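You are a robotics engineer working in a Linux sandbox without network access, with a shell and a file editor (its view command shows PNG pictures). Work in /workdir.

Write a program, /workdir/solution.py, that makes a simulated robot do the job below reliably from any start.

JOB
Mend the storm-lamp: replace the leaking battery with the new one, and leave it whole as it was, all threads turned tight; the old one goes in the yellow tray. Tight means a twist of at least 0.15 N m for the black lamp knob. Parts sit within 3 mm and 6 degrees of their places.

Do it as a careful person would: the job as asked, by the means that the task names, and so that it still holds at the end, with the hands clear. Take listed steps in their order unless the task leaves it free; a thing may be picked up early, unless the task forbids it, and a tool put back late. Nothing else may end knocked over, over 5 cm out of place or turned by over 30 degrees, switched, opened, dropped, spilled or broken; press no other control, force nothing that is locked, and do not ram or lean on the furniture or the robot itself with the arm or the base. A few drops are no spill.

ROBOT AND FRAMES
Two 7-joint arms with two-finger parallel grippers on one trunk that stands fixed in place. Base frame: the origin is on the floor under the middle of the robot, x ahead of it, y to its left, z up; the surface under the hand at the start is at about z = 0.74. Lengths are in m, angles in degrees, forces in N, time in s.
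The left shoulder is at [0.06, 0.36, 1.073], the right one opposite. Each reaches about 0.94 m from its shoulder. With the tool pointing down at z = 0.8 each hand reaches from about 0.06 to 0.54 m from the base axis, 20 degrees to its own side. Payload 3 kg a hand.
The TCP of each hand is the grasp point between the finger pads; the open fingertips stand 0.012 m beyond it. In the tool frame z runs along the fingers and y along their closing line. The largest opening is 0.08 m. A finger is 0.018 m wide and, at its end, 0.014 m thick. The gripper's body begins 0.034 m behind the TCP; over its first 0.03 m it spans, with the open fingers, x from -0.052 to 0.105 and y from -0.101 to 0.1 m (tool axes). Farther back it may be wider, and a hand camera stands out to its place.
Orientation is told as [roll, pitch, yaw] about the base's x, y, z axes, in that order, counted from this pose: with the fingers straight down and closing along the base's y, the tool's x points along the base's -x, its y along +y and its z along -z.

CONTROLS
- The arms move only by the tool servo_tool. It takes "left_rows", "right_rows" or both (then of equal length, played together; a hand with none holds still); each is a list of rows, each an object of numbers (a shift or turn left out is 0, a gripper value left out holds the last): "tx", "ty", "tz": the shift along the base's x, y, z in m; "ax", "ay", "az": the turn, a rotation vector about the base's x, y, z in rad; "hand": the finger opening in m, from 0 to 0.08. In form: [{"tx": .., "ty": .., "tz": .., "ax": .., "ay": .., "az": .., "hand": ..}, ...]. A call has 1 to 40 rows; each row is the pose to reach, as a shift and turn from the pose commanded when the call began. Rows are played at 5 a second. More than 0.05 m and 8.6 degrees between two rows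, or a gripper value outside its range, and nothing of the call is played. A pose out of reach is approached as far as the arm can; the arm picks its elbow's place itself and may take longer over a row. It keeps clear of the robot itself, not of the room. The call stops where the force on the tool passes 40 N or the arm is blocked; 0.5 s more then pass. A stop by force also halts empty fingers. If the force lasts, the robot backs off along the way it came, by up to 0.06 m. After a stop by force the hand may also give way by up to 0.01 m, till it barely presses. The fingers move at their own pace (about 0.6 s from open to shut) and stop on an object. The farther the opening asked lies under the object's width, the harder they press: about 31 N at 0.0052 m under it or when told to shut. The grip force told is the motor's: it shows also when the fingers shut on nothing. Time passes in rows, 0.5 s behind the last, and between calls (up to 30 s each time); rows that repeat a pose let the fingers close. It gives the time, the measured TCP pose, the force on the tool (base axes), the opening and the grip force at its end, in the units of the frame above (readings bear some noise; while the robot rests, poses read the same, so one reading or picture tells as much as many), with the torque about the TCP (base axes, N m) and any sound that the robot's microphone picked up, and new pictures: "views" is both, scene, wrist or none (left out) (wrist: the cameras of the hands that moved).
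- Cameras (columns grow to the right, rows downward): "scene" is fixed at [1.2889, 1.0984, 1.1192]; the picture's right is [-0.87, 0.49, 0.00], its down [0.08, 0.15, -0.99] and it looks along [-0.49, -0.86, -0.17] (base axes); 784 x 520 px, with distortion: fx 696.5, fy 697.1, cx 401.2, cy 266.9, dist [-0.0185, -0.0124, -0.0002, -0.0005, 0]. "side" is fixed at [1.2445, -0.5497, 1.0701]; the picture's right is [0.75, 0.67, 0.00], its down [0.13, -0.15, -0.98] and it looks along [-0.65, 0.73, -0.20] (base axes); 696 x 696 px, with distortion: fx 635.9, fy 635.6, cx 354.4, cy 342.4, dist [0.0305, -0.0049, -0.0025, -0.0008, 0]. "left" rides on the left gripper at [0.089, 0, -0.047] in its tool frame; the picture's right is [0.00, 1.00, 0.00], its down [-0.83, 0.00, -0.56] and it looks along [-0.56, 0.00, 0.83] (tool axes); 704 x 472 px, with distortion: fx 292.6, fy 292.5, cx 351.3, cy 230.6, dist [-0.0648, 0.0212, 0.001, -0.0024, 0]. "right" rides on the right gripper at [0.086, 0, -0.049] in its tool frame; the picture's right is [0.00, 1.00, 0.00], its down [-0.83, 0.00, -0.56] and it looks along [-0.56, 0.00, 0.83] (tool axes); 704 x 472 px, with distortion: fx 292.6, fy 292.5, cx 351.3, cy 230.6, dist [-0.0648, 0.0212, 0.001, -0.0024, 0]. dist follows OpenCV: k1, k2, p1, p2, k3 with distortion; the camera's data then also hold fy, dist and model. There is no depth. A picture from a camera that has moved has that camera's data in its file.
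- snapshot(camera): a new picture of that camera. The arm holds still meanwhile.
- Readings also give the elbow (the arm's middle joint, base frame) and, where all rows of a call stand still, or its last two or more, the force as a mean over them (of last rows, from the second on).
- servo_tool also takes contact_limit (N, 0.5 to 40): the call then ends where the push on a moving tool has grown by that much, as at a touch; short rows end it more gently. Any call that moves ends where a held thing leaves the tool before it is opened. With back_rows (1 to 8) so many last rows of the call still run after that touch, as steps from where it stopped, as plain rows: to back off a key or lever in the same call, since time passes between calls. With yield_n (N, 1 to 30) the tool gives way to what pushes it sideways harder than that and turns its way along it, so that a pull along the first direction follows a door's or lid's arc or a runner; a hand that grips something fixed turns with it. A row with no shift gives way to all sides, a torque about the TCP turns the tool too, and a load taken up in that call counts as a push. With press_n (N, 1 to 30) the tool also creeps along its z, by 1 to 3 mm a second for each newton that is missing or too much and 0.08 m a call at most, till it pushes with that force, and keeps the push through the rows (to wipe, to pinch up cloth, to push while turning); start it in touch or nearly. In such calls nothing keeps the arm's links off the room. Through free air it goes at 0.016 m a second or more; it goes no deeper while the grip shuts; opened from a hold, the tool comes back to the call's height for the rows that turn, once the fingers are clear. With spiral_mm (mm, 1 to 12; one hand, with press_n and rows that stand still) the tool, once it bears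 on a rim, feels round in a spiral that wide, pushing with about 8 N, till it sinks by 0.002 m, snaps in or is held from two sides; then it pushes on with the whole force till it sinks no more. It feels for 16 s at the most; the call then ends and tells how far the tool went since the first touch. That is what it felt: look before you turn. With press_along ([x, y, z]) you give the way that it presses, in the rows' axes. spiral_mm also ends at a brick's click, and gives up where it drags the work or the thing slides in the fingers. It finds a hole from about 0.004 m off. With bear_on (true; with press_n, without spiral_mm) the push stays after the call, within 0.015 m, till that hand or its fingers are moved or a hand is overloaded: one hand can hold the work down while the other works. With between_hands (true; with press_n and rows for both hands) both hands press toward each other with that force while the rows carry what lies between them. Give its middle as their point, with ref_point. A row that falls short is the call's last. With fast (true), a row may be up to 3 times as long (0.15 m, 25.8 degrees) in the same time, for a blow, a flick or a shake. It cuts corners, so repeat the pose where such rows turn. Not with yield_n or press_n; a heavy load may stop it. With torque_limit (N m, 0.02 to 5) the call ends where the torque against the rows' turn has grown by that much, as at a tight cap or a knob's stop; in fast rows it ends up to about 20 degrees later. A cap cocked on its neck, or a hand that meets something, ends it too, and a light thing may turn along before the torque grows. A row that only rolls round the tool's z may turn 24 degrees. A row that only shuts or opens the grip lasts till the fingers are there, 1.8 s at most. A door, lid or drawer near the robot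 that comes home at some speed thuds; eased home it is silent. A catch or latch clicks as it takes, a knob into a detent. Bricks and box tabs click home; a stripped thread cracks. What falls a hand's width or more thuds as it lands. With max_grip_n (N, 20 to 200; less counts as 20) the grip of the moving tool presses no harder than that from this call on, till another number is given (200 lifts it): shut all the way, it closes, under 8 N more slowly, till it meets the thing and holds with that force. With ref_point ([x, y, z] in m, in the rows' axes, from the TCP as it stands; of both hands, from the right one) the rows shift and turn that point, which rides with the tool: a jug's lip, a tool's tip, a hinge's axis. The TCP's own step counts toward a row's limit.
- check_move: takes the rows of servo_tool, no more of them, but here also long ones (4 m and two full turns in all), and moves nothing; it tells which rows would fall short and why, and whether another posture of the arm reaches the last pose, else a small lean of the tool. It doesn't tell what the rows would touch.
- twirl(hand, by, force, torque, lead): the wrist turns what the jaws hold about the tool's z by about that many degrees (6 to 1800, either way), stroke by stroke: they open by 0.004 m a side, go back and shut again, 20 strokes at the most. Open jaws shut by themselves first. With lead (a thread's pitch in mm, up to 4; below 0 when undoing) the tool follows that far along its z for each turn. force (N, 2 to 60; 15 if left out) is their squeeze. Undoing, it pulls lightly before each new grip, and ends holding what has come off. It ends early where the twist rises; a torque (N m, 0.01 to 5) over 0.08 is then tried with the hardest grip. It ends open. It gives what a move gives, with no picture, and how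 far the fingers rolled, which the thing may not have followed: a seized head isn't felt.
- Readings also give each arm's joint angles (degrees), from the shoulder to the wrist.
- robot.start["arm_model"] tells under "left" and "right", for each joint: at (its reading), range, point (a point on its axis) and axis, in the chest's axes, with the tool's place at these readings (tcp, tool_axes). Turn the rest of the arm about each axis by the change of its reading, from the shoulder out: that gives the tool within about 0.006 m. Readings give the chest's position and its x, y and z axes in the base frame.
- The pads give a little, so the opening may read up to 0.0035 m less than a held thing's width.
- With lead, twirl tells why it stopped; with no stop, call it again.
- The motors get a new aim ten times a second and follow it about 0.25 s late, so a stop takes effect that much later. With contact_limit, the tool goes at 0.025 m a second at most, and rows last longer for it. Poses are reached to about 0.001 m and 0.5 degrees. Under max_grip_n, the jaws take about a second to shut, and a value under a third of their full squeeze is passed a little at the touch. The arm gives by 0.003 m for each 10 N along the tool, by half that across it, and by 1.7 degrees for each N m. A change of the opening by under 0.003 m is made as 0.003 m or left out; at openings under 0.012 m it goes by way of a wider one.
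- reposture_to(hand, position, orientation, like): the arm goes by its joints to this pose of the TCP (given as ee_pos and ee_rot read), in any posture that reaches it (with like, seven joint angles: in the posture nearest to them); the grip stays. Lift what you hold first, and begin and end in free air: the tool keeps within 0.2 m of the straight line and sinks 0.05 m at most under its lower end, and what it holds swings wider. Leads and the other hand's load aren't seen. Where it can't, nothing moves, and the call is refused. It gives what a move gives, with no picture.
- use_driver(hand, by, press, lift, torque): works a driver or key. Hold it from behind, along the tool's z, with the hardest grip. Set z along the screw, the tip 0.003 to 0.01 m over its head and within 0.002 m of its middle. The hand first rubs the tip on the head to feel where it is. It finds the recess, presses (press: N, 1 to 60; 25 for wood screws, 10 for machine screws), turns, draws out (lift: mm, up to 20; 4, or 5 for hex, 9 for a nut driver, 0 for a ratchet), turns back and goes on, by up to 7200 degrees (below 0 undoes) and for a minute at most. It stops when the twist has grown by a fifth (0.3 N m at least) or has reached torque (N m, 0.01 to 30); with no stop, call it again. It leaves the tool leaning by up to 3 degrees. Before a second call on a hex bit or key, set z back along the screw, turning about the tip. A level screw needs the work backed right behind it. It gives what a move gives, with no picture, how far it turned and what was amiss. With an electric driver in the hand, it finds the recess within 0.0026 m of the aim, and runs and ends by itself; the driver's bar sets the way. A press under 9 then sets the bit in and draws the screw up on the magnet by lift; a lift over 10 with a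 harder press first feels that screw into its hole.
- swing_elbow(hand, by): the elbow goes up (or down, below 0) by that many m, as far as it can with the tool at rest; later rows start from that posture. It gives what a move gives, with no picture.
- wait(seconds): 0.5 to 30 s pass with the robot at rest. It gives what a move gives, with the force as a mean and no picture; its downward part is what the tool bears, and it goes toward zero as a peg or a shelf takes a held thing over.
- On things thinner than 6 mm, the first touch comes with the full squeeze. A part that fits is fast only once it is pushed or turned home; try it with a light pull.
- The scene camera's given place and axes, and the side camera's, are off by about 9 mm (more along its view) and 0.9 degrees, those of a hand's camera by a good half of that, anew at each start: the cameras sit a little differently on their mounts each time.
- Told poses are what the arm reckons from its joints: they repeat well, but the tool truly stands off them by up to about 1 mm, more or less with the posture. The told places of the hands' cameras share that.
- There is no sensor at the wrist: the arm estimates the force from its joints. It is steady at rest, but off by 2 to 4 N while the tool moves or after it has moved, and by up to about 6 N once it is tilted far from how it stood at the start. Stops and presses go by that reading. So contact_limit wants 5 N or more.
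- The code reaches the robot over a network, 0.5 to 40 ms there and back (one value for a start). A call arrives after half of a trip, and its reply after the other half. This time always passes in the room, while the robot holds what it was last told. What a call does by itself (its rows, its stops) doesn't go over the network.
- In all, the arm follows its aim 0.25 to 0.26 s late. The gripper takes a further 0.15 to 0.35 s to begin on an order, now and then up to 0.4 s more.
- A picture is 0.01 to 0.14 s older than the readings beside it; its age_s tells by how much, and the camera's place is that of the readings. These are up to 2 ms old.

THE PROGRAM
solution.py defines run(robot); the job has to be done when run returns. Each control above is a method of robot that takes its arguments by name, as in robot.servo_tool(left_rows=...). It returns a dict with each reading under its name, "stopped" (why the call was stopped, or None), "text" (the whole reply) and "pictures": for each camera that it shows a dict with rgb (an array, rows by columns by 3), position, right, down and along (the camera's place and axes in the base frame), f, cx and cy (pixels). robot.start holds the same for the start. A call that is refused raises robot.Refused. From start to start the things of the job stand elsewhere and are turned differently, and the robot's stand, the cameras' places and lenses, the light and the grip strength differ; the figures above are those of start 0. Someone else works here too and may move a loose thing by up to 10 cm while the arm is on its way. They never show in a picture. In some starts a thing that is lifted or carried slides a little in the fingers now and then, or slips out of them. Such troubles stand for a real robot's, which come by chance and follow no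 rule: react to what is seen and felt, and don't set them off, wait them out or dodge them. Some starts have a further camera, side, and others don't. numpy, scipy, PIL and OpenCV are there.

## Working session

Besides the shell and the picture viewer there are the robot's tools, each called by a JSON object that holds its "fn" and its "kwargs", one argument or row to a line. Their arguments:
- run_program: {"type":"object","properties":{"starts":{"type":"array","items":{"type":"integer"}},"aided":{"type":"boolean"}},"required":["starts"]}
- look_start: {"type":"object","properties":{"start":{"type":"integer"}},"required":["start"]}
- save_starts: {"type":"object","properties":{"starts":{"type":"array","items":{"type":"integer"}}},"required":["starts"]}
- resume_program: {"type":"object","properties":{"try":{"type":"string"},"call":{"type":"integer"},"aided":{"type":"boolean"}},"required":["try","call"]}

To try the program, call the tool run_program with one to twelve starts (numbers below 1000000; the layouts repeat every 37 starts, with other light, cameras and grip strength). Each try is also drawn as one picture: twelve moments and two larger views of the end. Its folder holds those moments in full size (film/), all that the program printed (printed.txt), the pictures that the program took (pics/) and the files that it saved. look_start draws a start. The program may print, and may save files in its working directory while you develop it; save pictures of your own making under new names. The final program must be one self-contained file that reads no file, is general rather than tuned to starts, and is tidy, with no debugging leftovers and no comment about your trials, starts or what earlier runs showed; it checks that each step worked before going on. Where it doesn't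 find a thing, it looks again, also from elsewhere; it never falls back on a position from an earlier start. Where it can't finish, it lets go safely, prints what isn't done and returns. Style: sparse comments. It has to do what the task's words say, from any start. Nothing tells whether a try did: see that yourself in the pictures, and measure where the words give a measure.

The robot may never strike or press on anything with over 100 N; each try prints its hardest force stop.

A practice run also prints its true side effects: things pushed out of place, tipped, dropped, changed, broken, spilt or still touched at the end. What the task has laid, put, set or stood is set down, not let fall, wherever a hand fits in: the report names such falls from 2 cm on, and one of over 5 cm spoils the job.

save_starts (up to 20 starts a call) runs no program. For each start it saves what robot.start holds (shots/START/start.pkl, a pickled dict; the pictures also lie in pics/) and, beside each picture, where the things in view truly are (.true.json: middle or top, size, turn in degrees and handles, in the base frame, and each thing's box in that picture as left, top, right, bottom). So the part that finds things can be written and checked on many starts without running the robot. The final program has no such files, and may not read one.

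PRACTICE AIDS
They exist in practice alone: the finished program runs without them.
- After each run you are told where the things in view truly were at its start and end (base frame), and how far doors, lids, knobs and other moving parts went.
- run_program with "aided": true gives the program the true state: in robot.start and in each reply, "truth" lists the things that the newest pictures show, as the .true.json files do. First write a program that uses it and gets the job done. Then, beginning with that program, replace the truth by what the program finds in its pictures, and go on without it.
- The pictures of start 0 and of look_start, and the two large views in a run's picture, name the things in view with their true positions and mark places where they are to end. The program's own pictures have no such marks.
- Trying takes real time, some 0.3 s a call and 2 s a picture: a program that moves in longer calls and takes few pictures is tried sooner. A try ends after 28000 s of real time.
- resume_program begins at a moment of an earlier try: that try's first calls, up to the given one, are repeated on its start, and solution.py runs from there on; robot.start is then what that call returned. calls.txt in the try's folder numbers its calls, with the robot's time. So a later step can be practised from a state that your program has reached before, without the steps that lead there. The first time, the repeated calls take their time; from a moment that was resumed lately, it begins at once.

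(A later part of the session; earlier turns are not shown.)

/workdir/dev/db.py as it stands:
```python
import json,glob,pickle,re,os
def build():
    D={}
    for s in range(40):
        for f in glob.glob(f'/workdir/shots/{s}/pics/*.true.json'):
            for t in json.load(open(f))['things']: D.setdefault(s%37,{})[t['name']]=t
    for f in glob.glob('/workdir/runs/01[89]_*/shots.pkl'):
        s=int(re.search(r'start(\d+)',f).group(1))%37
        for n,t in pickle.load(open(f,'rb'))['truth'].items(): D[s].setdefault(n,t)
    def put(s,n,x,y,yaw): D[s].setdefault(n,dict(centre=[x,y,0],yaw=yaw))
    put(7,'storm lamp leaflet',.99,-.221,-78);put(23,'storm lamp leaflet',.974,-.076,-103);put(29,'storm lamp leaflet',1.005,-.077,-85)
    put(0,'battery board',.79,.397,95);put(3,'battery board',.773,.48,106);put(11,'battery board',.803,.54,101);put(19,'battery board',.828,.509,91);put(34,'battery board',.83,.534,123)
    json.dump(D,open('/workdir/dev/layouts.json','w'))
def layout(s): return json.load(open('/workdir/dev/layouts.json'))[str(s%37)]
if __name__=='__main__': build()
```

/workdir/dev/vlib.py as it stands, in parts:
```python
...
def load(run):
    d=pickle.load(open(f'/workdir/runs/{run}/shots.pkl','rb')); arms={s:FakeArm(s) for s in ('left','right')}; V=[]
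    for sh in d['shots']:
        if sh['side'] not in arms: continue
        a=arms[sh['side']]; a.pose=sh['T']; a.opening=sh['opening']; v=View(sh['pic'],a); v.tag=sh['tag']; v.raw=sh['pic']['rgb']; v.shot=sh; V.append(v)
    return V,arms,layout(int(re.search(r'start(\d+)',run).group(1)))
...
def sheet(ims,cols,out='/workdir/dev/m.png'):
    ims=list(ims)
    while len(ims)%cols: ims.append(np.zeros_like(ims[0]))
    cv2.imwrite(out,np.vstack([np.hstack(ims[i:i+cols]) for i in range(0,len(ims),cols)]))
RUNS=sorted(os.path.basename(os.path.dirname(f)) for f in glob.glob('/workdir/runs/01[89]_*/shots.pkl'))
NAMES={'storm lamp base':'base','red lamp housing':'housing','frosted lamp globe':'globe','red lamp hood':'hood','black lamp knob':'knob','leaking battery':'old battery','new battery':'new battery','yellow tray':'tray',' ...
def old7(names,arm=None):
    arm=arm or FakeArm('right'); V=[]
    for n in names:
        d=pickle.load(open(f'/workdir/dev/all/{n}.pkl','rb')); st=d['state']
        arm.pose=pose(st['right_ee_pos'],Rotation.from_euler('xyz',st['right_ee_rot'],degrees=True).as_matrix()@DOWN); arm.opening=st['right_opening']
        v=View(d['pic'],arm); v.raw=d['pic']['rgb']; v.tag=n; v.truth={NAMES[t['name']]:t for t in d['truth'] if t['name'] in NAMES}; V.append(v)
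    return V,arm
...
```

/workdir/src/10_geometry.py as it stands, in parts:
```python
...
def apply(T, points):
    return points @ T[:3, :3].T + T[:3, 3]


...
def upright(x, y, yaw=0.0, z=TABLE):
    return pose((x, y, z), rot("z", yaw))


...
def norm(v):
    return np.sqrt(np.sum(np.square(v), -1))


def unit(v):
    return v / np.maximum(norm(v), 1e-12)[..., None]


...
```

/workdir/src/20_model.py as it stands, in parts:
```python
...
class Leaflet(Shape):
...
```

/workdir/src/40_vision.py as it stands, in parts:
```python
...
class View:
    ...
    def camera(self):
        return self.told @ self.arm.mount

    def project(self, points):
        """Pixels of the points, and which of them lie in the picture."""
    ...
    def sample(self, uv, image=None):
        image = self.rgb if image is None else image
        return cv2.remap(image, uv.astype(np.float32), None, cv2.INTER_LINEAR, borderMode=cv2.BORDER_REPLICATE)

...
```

View /workdir/dev/m.png

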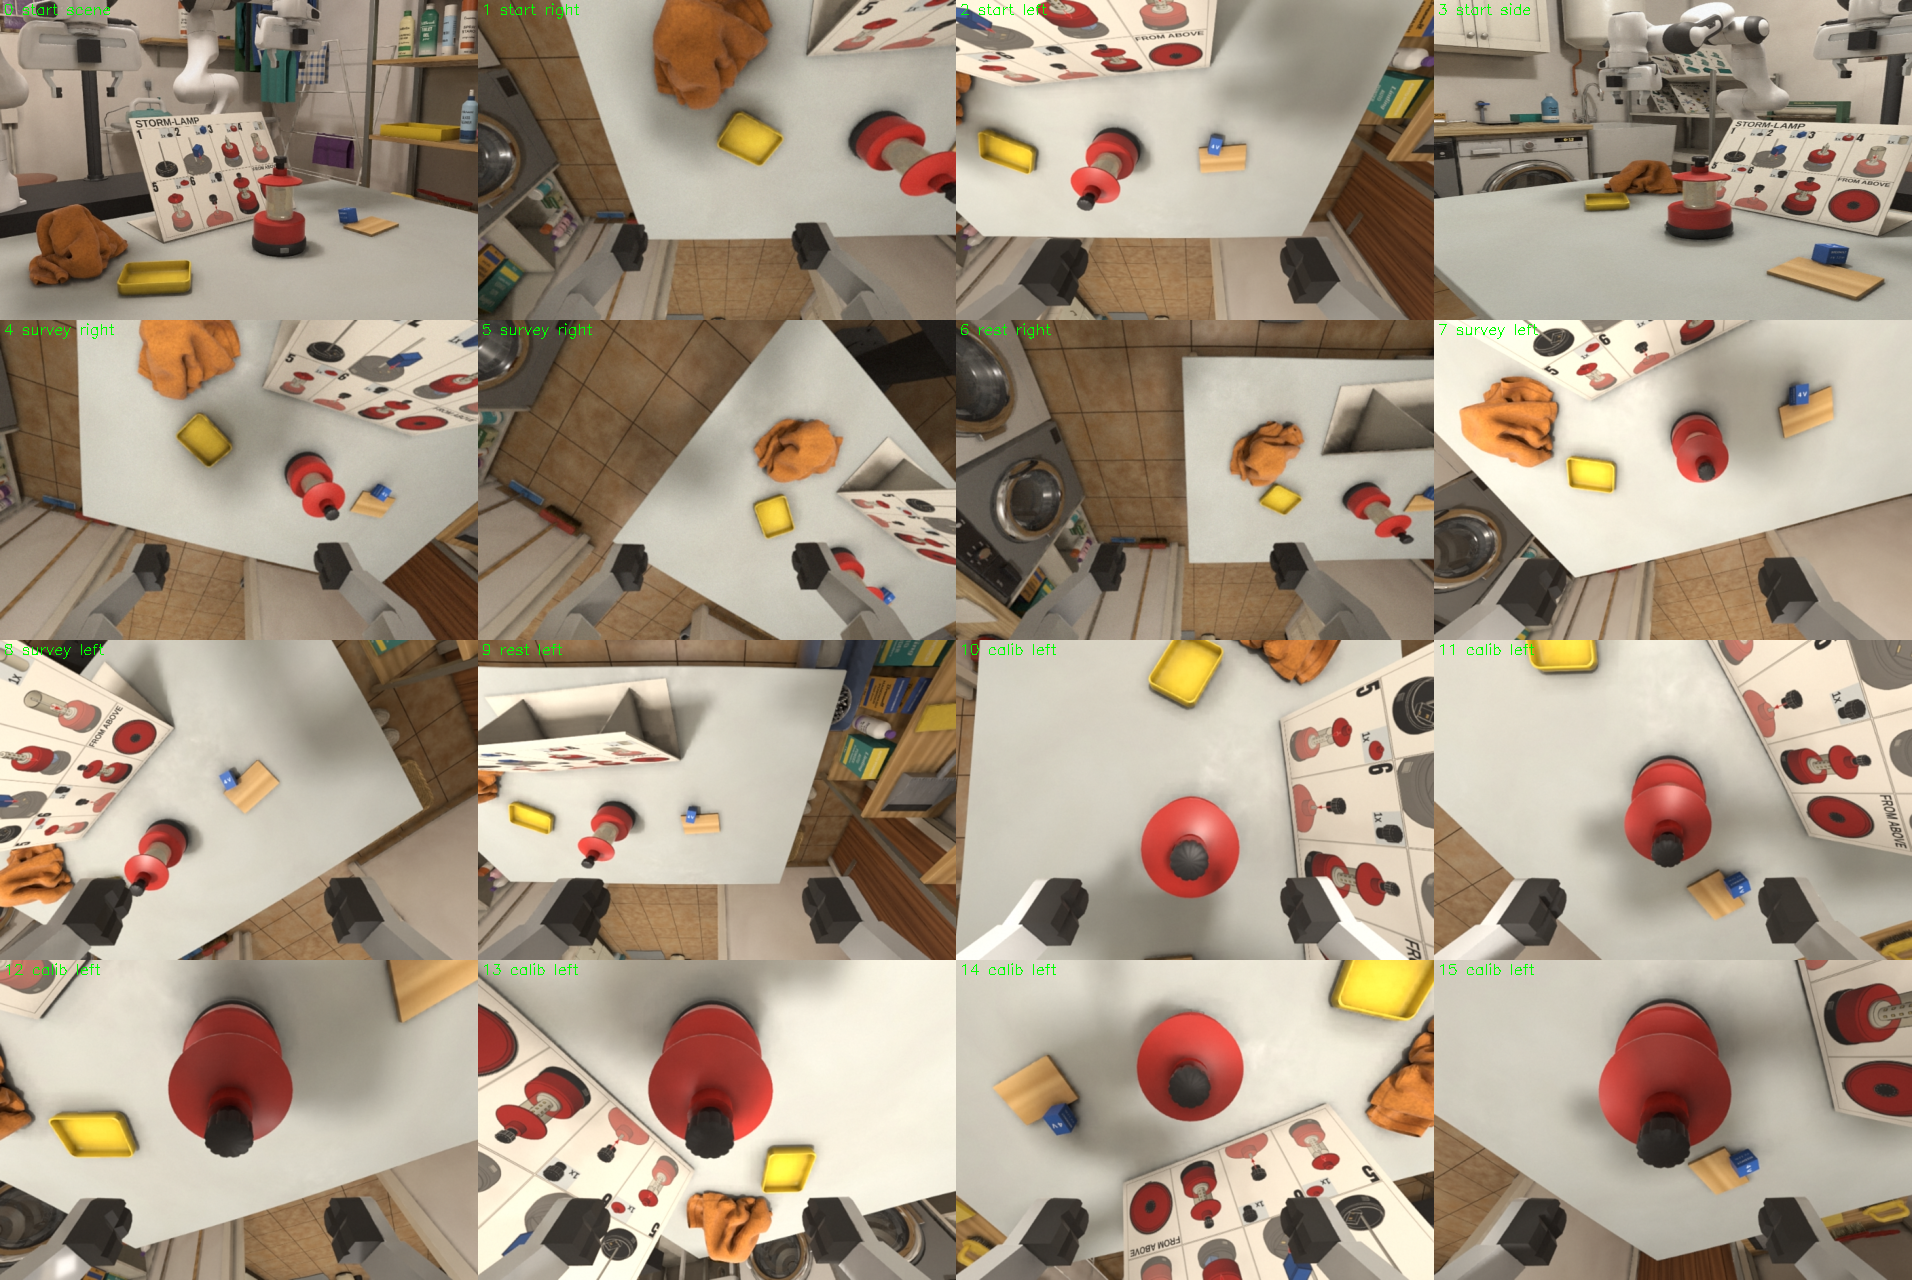

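```bash
cd /workdir/dev && cat > lf2.py <<'E'
from vlib import *
ims=[]
for run in RUNS:
    V,arms,th=load(run); lf=th['storm lamp leaflet']; T=upright(*lf['centre'][:2],lf['yaw'])
    S=Leaflet.SECTION; a=np.r_[0,S[0]]; b=np.r_[0,S[2]]; L=norm(b-a)
    u,w=np.meshgrid(np.linspace(-.24,.24,480),np.linspace(L+0.03,-0.03,int((L+.06)*1000)))
    P=apply(T,a+w[...,None]*unit(b-a)+u[...,None]*[1,0,0])
    n=T[:3,:3]@np.cross([1,0,0],unit(b-a))
    best=max(V,key=lambda v:v.project(P[::10,::10])[1].mean()**2*(unit(v.camera[:3,3]-P.mean((0,1)))@n))
    uv,ins=best.project(P); im=(best.sample(uv)*ins[...,None]*255).astype(np.uint8)[...,::-1].copy(); cv2.putText(im,run,(3,14),0,.5,(0,255,0),1); ims.append(im)
print(L); sheet(ims,4)
E
python lf2.py
```

```text
0.30574703596273833
```

View /workdir/dev/m.png

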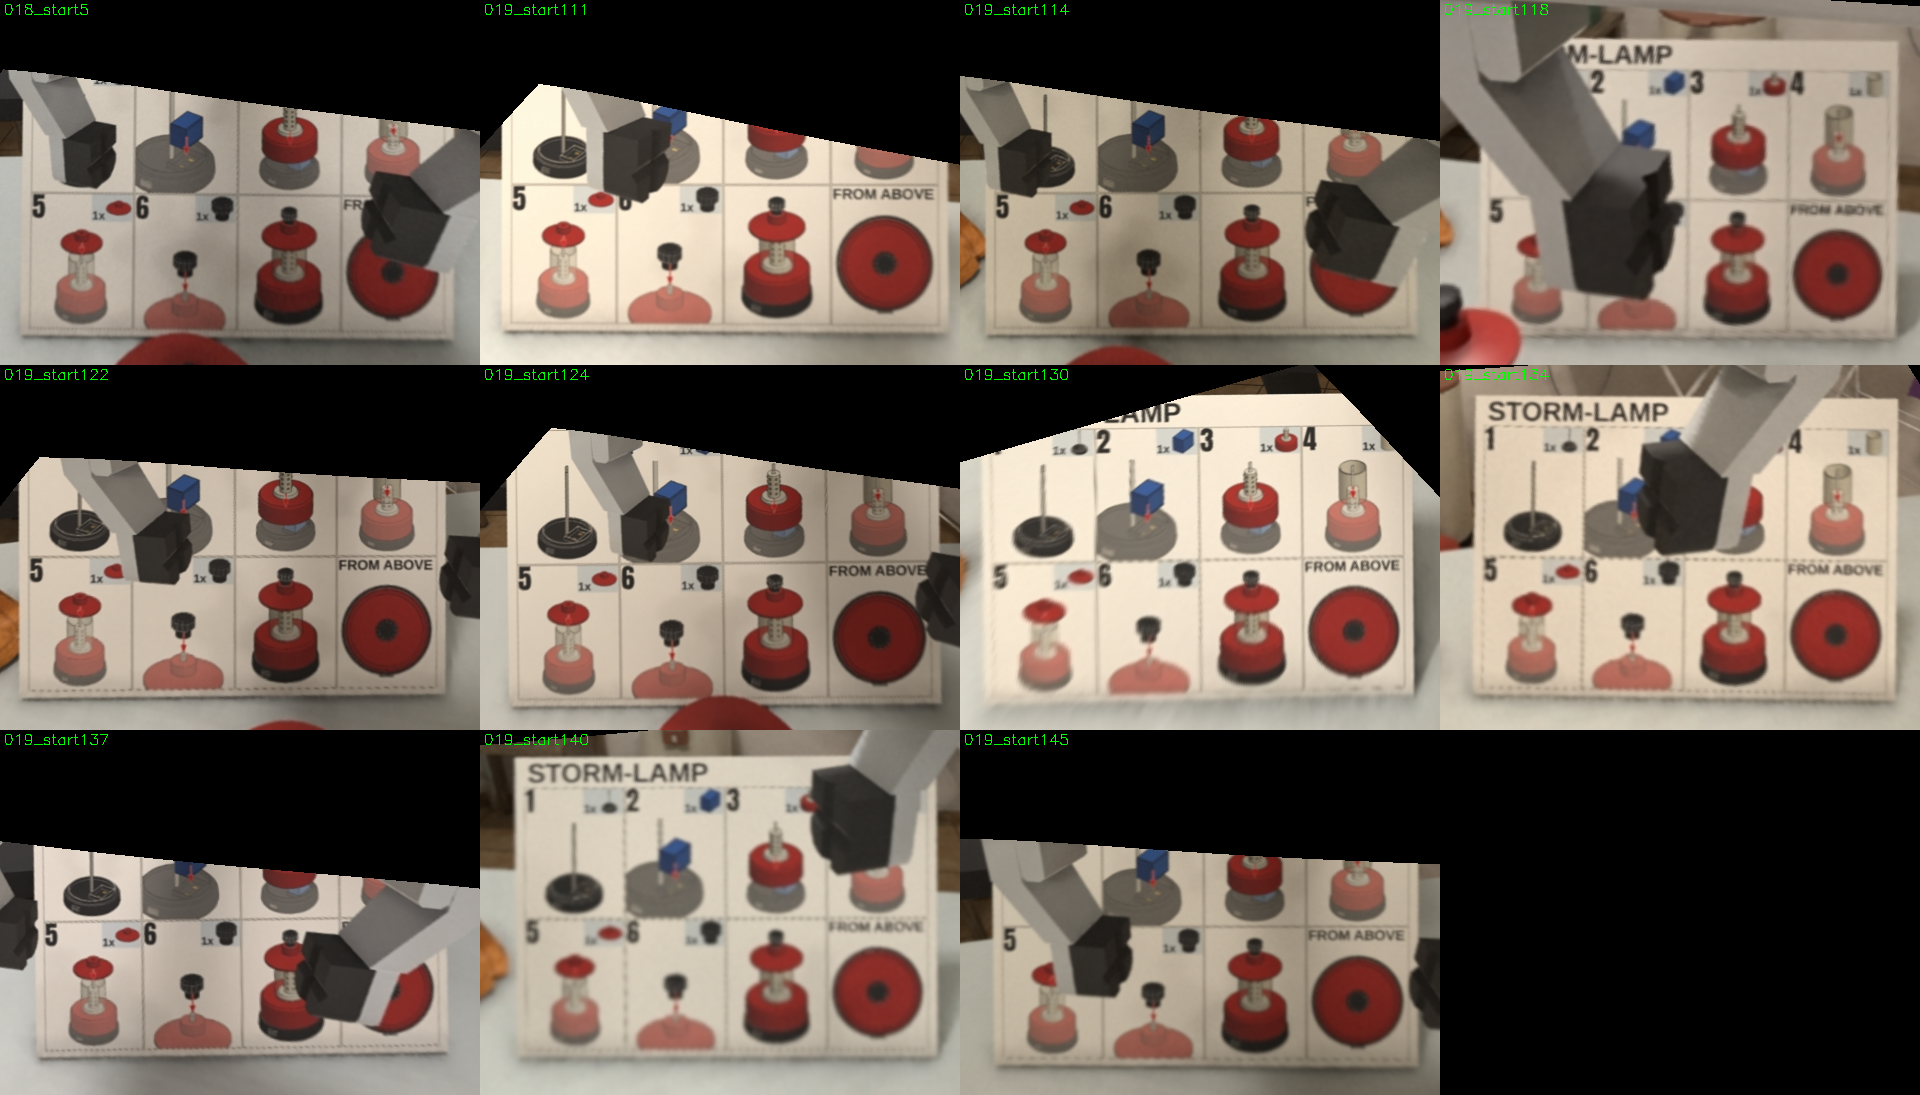

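```bash
cd /workdir/dev && ls all | tr '\n' ' ' && cat > cu.py <<'E'
from vlib import *
names=sys.argv[2:]; V,a=old7(names); ims=[]
for v in V:
    im=(255*(v.raw[...,::-1]/255.)**0.7).astype(np.uint8).copy(); cv2.putText(im,v.tag,(3,14),0,.5,(0,255,0),1); ims.append(im)
sheet(ims,int(sys.argv[1]))
E
python cu.py 3 009_d0 009_d2 009_d4 011_f0 011_f1 011_f3 008_c6 008_globe_low 009_housing_above; cat e14.py xlib.py
```

```text
003_a0.pkl 003_a1.pkl 003_a2.pkl 003_a3.pkl 003_a4.pkl 003_s4.pkl 006_b0.pkl 006_b1.pkl 006_b2.pkl 006_b3.pkl 006_b4.pkl 006_b5.pkl 006_b6.pkl 006_b7.pkl 006_b8.pkl 006_b9.pkl 006_hood_above.pkl 006_hood_low.pkl 006_hood_put.pkl 006_knob_above.pkl 006_knob_low.pkl 006_knob_put.pkl 006_s9.pkl 008_c0.pkl 008_c1.pkl 008_c10.pkl 008_c11.pkl 008_c2.pkl 008_c3.pkl 008_c4.pkl 008_c5.pkl 008_c6.pkl 008_c7.pkl 008_c8.pkl 008_c9.pkl 008_globe_above.pkl 008_globe_low.pkl 008_globe_put.pkl 008_housing_low.pkl 008_s10.pkl 009_d0.pkl 009_d1.pkl 009_d2.pkl 009_d3.pkl 009_d4.pkl 009_housing_above.pkl 009_housing_low.pkl 009_housing_put.pkl 009_s1.pkl 011_f0.pkl 011_f1.pkl 011_f2.pkl 011_f3.pkl 011_f4.pkl 011_s5.pkl 011_s6.pkl 013_g0.pkl 013_g1.pkl 013_g2.pkl def rpy(R): return [float(x) for x in Rot.from_matrix(R@DOWN).as_euler('xyz',degrees=True)]
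def run(robot):
    log=[]
    robot.servo_tool(left_rows=[dict(ty=0.04*i,tz=0.02*i) for i in range(1,7)])
    A=Arm(robot,'right'); K=Kin('right')
    def note(tag):
        q=np.array(A.last['right_joint angles']); print('   ',tag,'q',q,'E',A.last['right_elbow'],'t',A.last['t']); log.append((tag,q,A.p,A.R,A.last['t']))
    def rep(p,R,mode='high'):
        q=K.ik(np.array(p),R,np.arange(-206,117,1.)); E=K.frames(q)[1]
        q0=np.array(A.last['right_joint angles'])
        cost=-E[:,2]*1000+0.1*np.abs(q-q0).sum(1) if mode=='high' else np.abs(E[:,2]-mode)*1000+0.1*np.abs(q-q0).sum(1)
        q=q[np.argmin(cost)]
        print('want',q,K.frames(q)[1])
        try:
            A.last=robot.reposture_to(hand='right',position=[float(x) for x in p],orientation=rpy(R),like=[float(x) for x in q]); A.show('rep'); note('rep')
        except robot.Refused as e: print('refused',e)
    def mv(d,step=0.02,n=None):
        n=n or max(1,int(np.ceil(np.linalg.norm(d)/step)))
        A.last=robot.servo_tool(right_rows=[dict(tx=d[0]*i/n,ty=d[1]*i/n,tz=d[2]*i/n) for i in range(1,n+1)]); note(f'mv{d}/{n}')
    for p,R in [((0.6,-0.35,1.1),tool(-90,38)),((0.72,-0.35,1.05),tool(0,0)),((0.7,-0.4,1.05),tool(90,-35))]:
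        rep(p,R)
        mv((0,0,0),n=10); mv((0,0,-0.02)); mv((0,0,-0.02),n=10); mv((0,0,-0.1)); mv((0,0,0.14)); mv((0,0,-0.14),0.005); mv((0,0,0.14),0.045)
        A.last=robot.swing_elbow(hand='right',by=0.1); A.show('swing'); note('swing')
        mv((0,0,-0.02))
        for dy in (0.01,0.05,0.15): rep(np.array(p)+[0,dy,0],R)
        rep(np.array(p)+[0,0.15,0],R,1.25)
        mv((0,0,-0.1)); mv((0,0,0.1))
    pickle.dump(log,open('log.pkl','wb'))
import numpy as np, pickle, time
from scipy.spatial.transform import Rotation as Rot
np.set_printoptions(precision=4,suppress=True,linewidth=200)
R0=np.diag([-1.,1.,-1.])
def orient(roll=0,pitch=0,yaw=0): return Rot.from_euler('xyz',[roll,pitch,yaw],degrees=True).as_matrix()@R0
def ori(yaw=0,lean=0):
    return Rot.from_euler('z',yaw,degrees=True).as_matrix()@Rot.from_euler('y',-lean,degrees=True).as_matrix()@R0
class Arm:
    def __init__(s,robot,h):
        s.r=robot; s.h=h; s.last=robot.start; s.n=0
    @property
    def p(s): return np.array(s.last[s.h+'_ee_pos'])
    @property
    def R(s): return orient(*s.last[s.h+'_ee_rot'])
    def show(s,tag,full=False):
        l=s.last;h=s.h
        print(tag,'t',l['t'],'p',l[h+'_ee_pos'],'r',l[h+'_ee_rot'],'F',l[h+'_force'],'T',l[h+'_wrist_torque'],'o',l[h+'_opening'],'g',l[h+'_grip_force'],'stop',l['stopped'])
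        known=('t:','left_','right_','chest')
        ex=[x for x in l['text'].split('\n') if not x.startswith(known) and 'joints allow' not in x]
        if ex: print('     ',ex)
        if full: print('    q',l[h+'_joint angles'],'elb',l[h+'_elbow'])
    def servo(s,rows,tag='',**k):
        s.last=s.r.servo_tool(**{s.h+'_rows':rows},**k); s.show(tag); return s.last
    def go(s,p,R=None,hand=None,step=0.04,tag='go',hold=0,**k):
        d=np.array(p)-s.p; a=np.zeros(3) if R is None else Rot.from_matrix(R@s.R.T).as_rotvec()
        n=max(1,int(np.ceil(max(np.linalg.norm(d)/step,np.degrees(np.linalg.norm(a))/8))))
        rows=[]
        for i in range(1,n+1):
            f=i/n; r=dict(tx=d[0]*f,ty=d[1]*f,tz=d[2]*f,ax=a[0]*f,ay=a[1]*f,az=a[2]*f)
            if hand is not None: r['hand']=hand
            rows.append({k_:float(v) for k_,v in r.items()})
        rows+= [rows[-1]]*hold
        return s.servo(rows,tag,**k)
    def grip(s,w,tag='grip',**k): return s.servo([{'hand':w}]*3,tag,**k)
    def snap(s,name,cam=None):
        r=s.r.snapshot(camera=cam or s.h)
        pic=r['pictures'][cam or s.h]
        d={k:v for k,v in s.last.items() if k!='pictures'}
        pickle.dump(dict(pic=pic,state=d,truth=r.get('truth'),keys=list(r)),open(f'{name}.pkl','wb'))
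        return r
def truth(r,name):
    for t in r['truth']:
        if t['name']==name: return t
def tr(r,*names):
    for t in r['truth']:
        if not names or any(n in t['name'] for n in names): print('      T',t['name'],t.get('centre',t.get('top')),t.get('size'),'yaw',t.get('yaw'),'tilt',t.get('tilt'),t.get('foot_top_z'),{k:v for k,v in t.items() if k not in('name','centre','top','size','yaw','tilt','foot_top_z','box','corners','own_corners')})
```

View /workdir/dev/m.png

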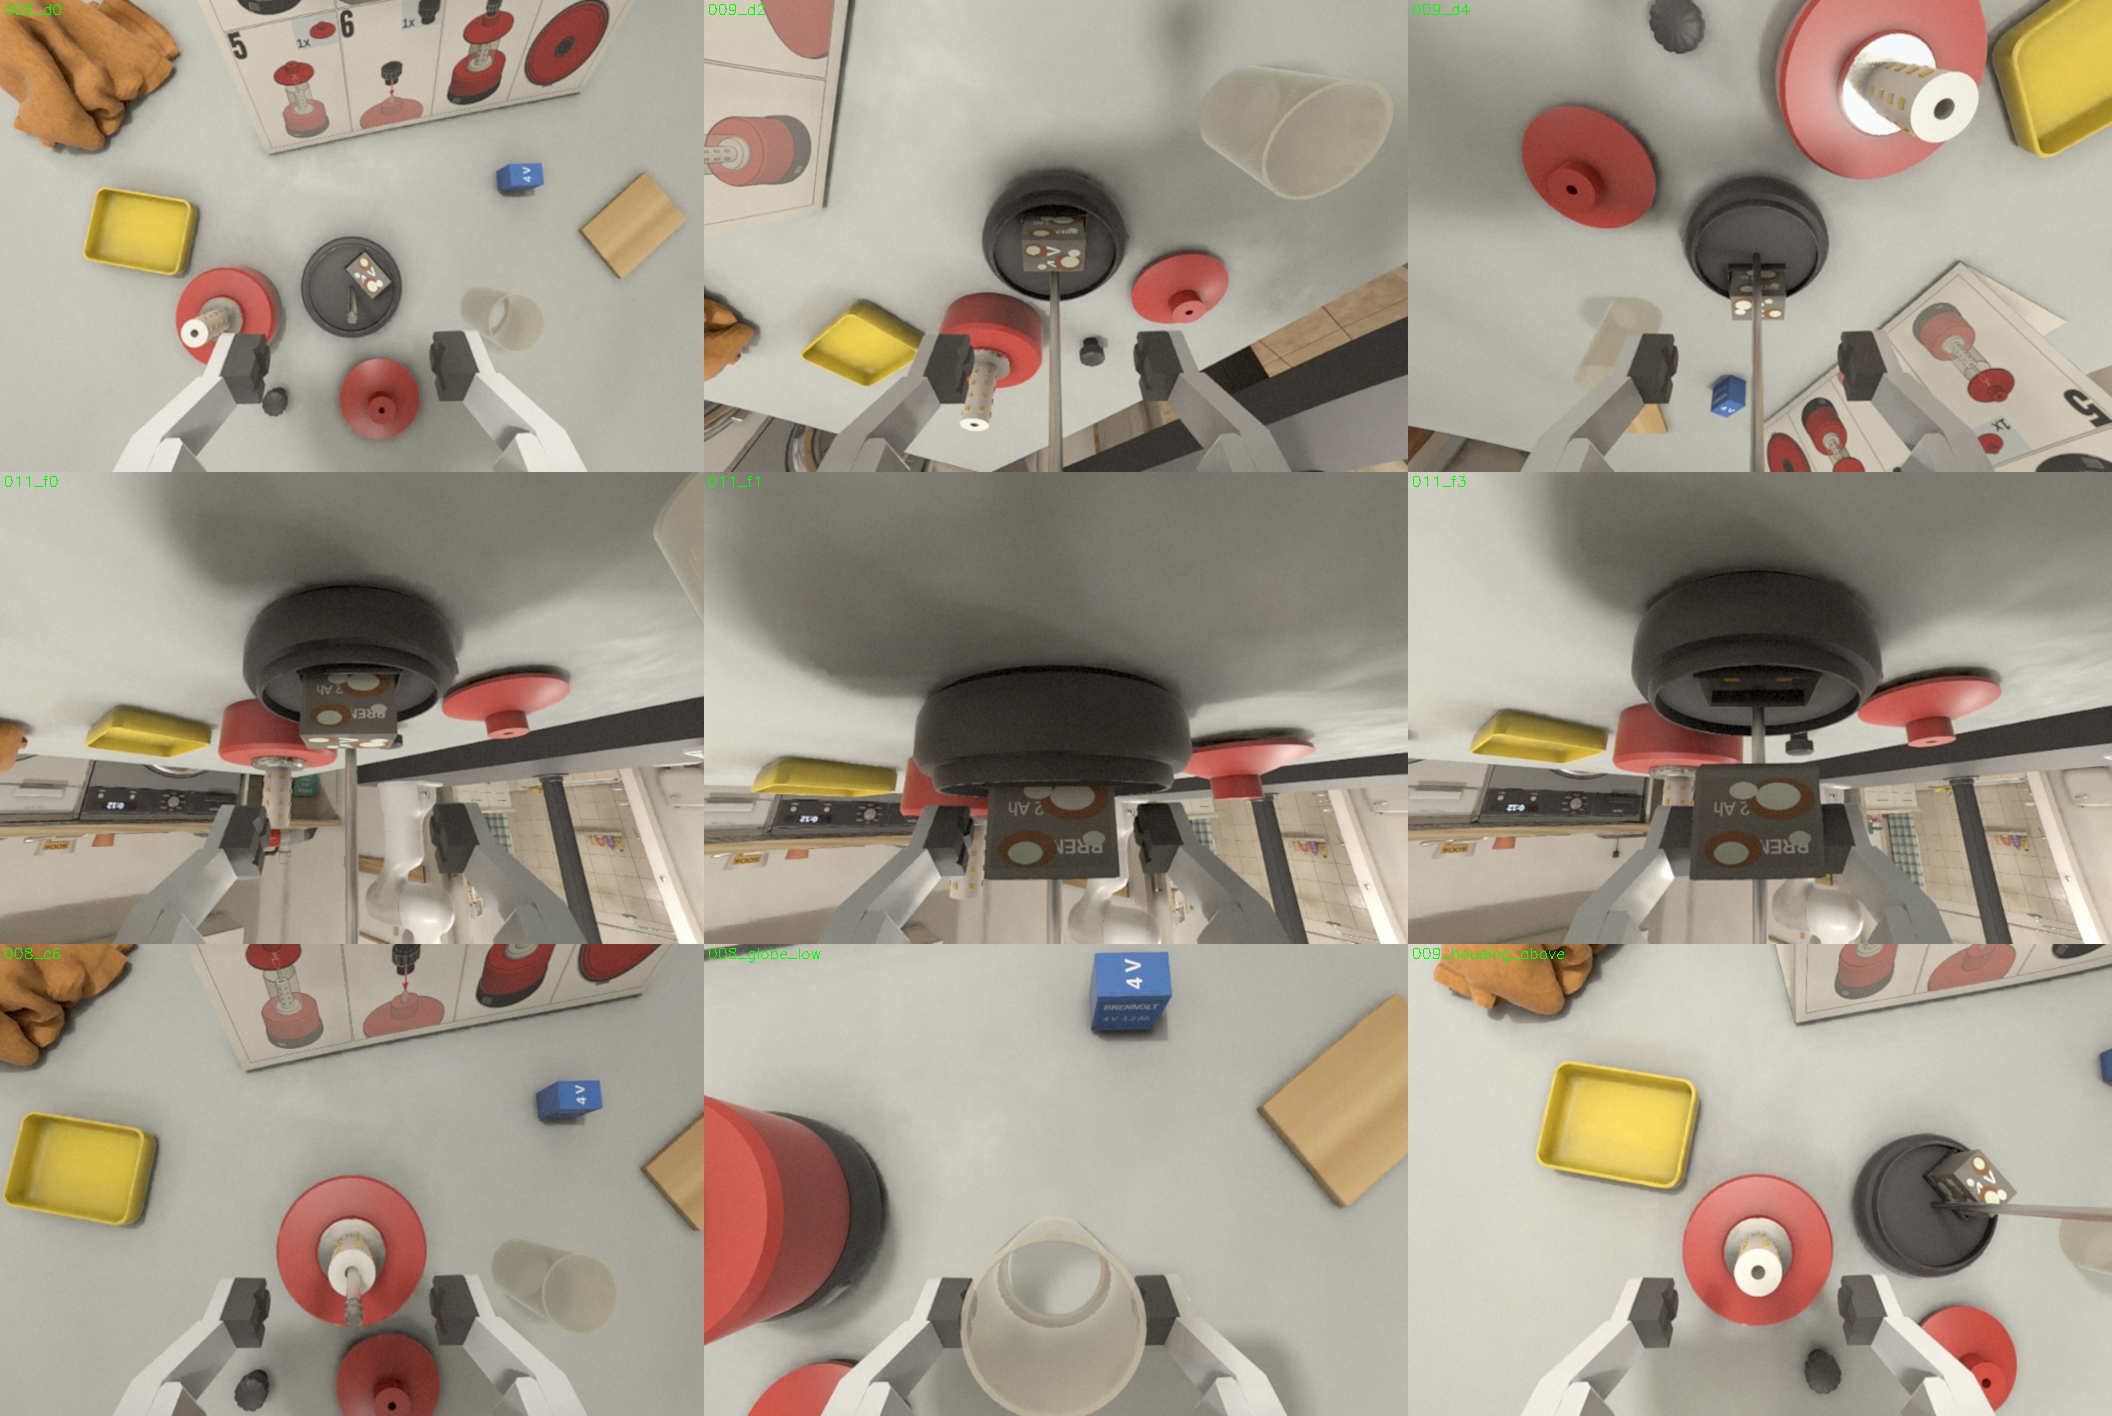

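```bash
cd /workdir/dev && cat e11.py e12.py e13.py; tail -30 ../runs/016_start7/printed.txt | cut -c1-260
```

```text
def run(robot):
    a=Arm(robot,'right')
    a.last=robot.wait(seconds=0.5)
    sh=a.show
    a.show=lambda tag='',full=False: sh(tag,full) if tag!='go' or 'reach' in a.last['text'] else None
    L=np.array([0.6905,-0.1378]); R=ori(90)
    def tt(*n):
        r=robot.snapshot(camera='right')
        print('     ',[(x['centre'],x['yaw'],x['tilt']) for x in r['truth'] if any(k in x['name'] for k in ('base','knob'))])
    a.go([L[0],L[1],1.0],R); a.go([L[0],L[1],0.945],R);a.go([L[0],L[1],0.945],R)
    a.go([L[0],L[1],0.925],R,contact_limit=8,step=0.002,tag='on'); tt()
    n=10;ang=np.radians(150)
    for i in range(18):
        rows=[dict(az=-ang*(k+1)/n,tz=-0.001*150/360*(k+1)/n) for k in range(n)]
        k=dict(press_n=5) if i<3 else {}
        a.servo(rows,'cw%d'%i,torque_limit=0.12,**k); 
        if i<4 or i>10: tt()
        if a.last['stopped'] and i>5: break
        z=a.p[2]
        a.grip(0.04,tag='go'); a.go([L[0],L[1],z],R); a.go([L[0],L[1],z],R); a.grip(0,tag='go')
    for j in range(12):
        a.servo([dict(az=-np.radians(3))],'step'); tt()
def run(robot):
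    a=Arm(robot,'right')
    a.last=robot.wait(seconds=0.5)
    a.show=lambda tag='',full=False: None
    L=np.array([0.6907,-0.1372]); R=ori(90)
    def tt():
        r=robot.snapshot(camera='right')
        return [(x['centre'],x['yaw']) for x in r['truth'] if any(k in x['name'] for k in ('base','knob','hood'))]
    y0=None
    for i in range(9):
        z=a.p[2]
        a.grip(0.04,tag='go'); a.go([L[0],L[1],z],R); a.go([L[0],L[1],z],R); a.grip(0,tag='go')
        n=1 if i<3 else 6
        for j in range(n):
            ang=np.radians(150/n); m=10 if n==1 else 2
            a.servo([dict(az=-ang*(k+1)/m,tz=-0.001*150/n/360*(k+1)/m) for k in range(m)])
            t=tt()
            print(i,j,a.last['right_ee_rot'][2],a.p[2],'Tz',a.last['right_wrist_torque'][2],'Fz',a.last['right_force'][2],t[0],t[1][1],t[2][0][2],t[2][1])
            if y0 is None: y0=t[0][1]
            if abs(t[0][1]-y0)>8: return
def run(robot):
    a=Arm(robot,'right')
    a.last=robot.wait(seconds=0.5)
    a.show=lambda tag='',full=False: None
    def tt():
        r=robot.snapshot(camera='right')
        return [(x['centre'],x['yaw']) for x in r['truth'] if any(k in x['name'] for k in ('base','knob','hood'))]
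    def rep(tag):
        T=a.last['right_wrist_torque'][2]; tx=[x for x in a.last['text'].split('\n') if not x.startswith(('t:','left','right','chest'))]
        w=robot.wait(seconds=2); t=tt()
        print(tag,a.last['right_ee_rot'][2],a.p[2],'Tz',T,w['right_wrist_torque'][2],'Fz',w['right_force'][2],t[0],t[1][1],t[2][0][2],t[2][1],'rel',t[2][1]-t[0][1],tx)
        return t[0][1]
    y0=rep('0')
    a.servo([{}]*10,press_n=20,bear_on=True); rep('press')
    for j in range(22):
        a.servo([dict(az=-np.radians(2.5)),dict(az=-np.radians(5))],press_n=20,bear_on=True)
        y=rep(j)
        if abs(y-y0)>12: break
0 15.0 0.9279 Tz 0.04 0.01 Fz 1.0 ([0.691, -0.137, 0.831], -52.0) -50.0 0.923 -156.0 rel -104.0 []
press 14.9 0.9278 Tz -0.02 -0.02 Fz 19.0 ([0.691, -0.137, 0.831], -52.0) -50.0 0.923 -156.0 rel -104.0 []
0 10.5 0.9281 Tz 0.01 -0.08 Fz 20.2 ([0.691, -0.137, 0.831], -52.0) -50.0 0.923 -161.0 rel -109.0 []
1 5.4 0.9279 Tz 0.07 0.14 Fz 19.4 ([0.691, -0.137, 0.831], -52.0) -50.0 0.923 -166.0 rel -114.0 []
2 0.3 0.9278 Tz 0.24 0.01 Fz 20.1 ([0.691, -0.136, 0.831], -52.0) -51.0 0.923 -171.0 rel -119.0 []
3 -4.5 0.9277 Tz 0.18 0.11 Fz 19.3 ([0.691, -0.136, 0.831], -52.0) -51.0 0.923 -176.0 rel -124.0 []
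4 -9.6 0.9276 Tz 0.27 0.14 Fz 19.4 ([0.691, -0.136, 0.831], -52.0) -51.0 0.923 179.0 rel 231.0 []
5 -14.3 0.9276 Tz 0.3 0.12 Fz 21.1 ([0.691, -0.136, 0.831], -52.0) -51.0 0.923 175.0 rel 227.0 []
6 -19.1 0.9271 Tz 0.39 0.03 Fz 20.0 ([0.691, -0.136, 0.831], -52.0) -51.0 0.923 170.0 rel 222.0 []
7 -24.1 0.927 Tz 0.38 0.22 Fz 20.2 ([0.691, -0.136, 0.831], -53.0) -51.0 0.923 166.0 rel 219.0 []
8 -29.0 0.9268 Tz 0.53 0.15 Fz 19.4 ([0.691, -0.136, 0.831], -53.0) -51.0 0.923 161.0 rel 214.0 []
9 -34.1 0.9265 Tz 0.46 0.23 Fz 20.0 ([0.691, -0.136, 0.831], -53.0) -52.0 0.923 160.0 rel 213.0 []
10 -39.0 0.926 Tz 0.39 0.19 Fz 20.9 ([0.692, -0.136, 0.831], -53.0) -52.0 0.923 160.0 rel 213.0 []
11 -44.2 0.9255 Tz 0.41 0.21 Fz 19.3 ([0.691, -0.136, 0.831], -53.0) -52.0 0.923 159.0 rel 212.0 []
12 -48.9 0.9249 Tz 0.48 0.26 Fz 20.9 ([0.691, -0.136, 0.831], -53.0) -52.0 0.923 158.0 rel 211.0 []
13 -54.1 0.9246 Tz 0.47 0.29 Fz 19.1 ([0.692, -0.136, 0.831], -54.0) -52.0 0.923 156.0 rel 210.0 []
14 -59.0 0.9241 Tz 0.5 0.18 Fz 20.2 ([0.692, -0.136, 0.831], -54.0) -52.0 0.923 155.0 rel 209.0 []
15 -64.4 0.9236 Tz 0.34 0.16 Fz 18.9 ([0.692, -0.136, 0.831], -54.0) -52.0 0.923 153.0 rel 207.0 []
16 -69.2 0.9235 Tz 0.39 0.2 Fz 20.0 ([0.692, -0.135, 0.831], -54.0) -53.0 0.923 149.0 rel 203.0 []
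17 -74.4 0.9232 Tz 0.43 0.23 Fz 19.8 ([0.692, -0.135, 0.831], -54.0) -53.0 0.923 144.0 rel 198.0 []
18 -79.0 0.9232 Tz 0.33 0.14 Fz 21.1 ([0.692, -0.135, 0.831], -54.0) -53.0 0.923 141.0 rel 195.0 []
19 -83.8 0.9234 Tz 0.47 0.24 Fz 18.5 ([0.692, -0.135, 0.831], -54.0) -53.0 0.923 138.0 rel 192.0 []
20 -89.0 0.9234 Tz 0.36 0.13 Fz 21.5 ([0.692, -0.135, 0.831], -55.0) -53.0 0.923 136.0 rel 191.0 []
21 -94.1 0.9234 Tz 0.47 0.24 Fz 19.5 ([0.692, -0.134, 0.831], -56.0) -55.0 0.923 131.0 rel 187.0 []
```

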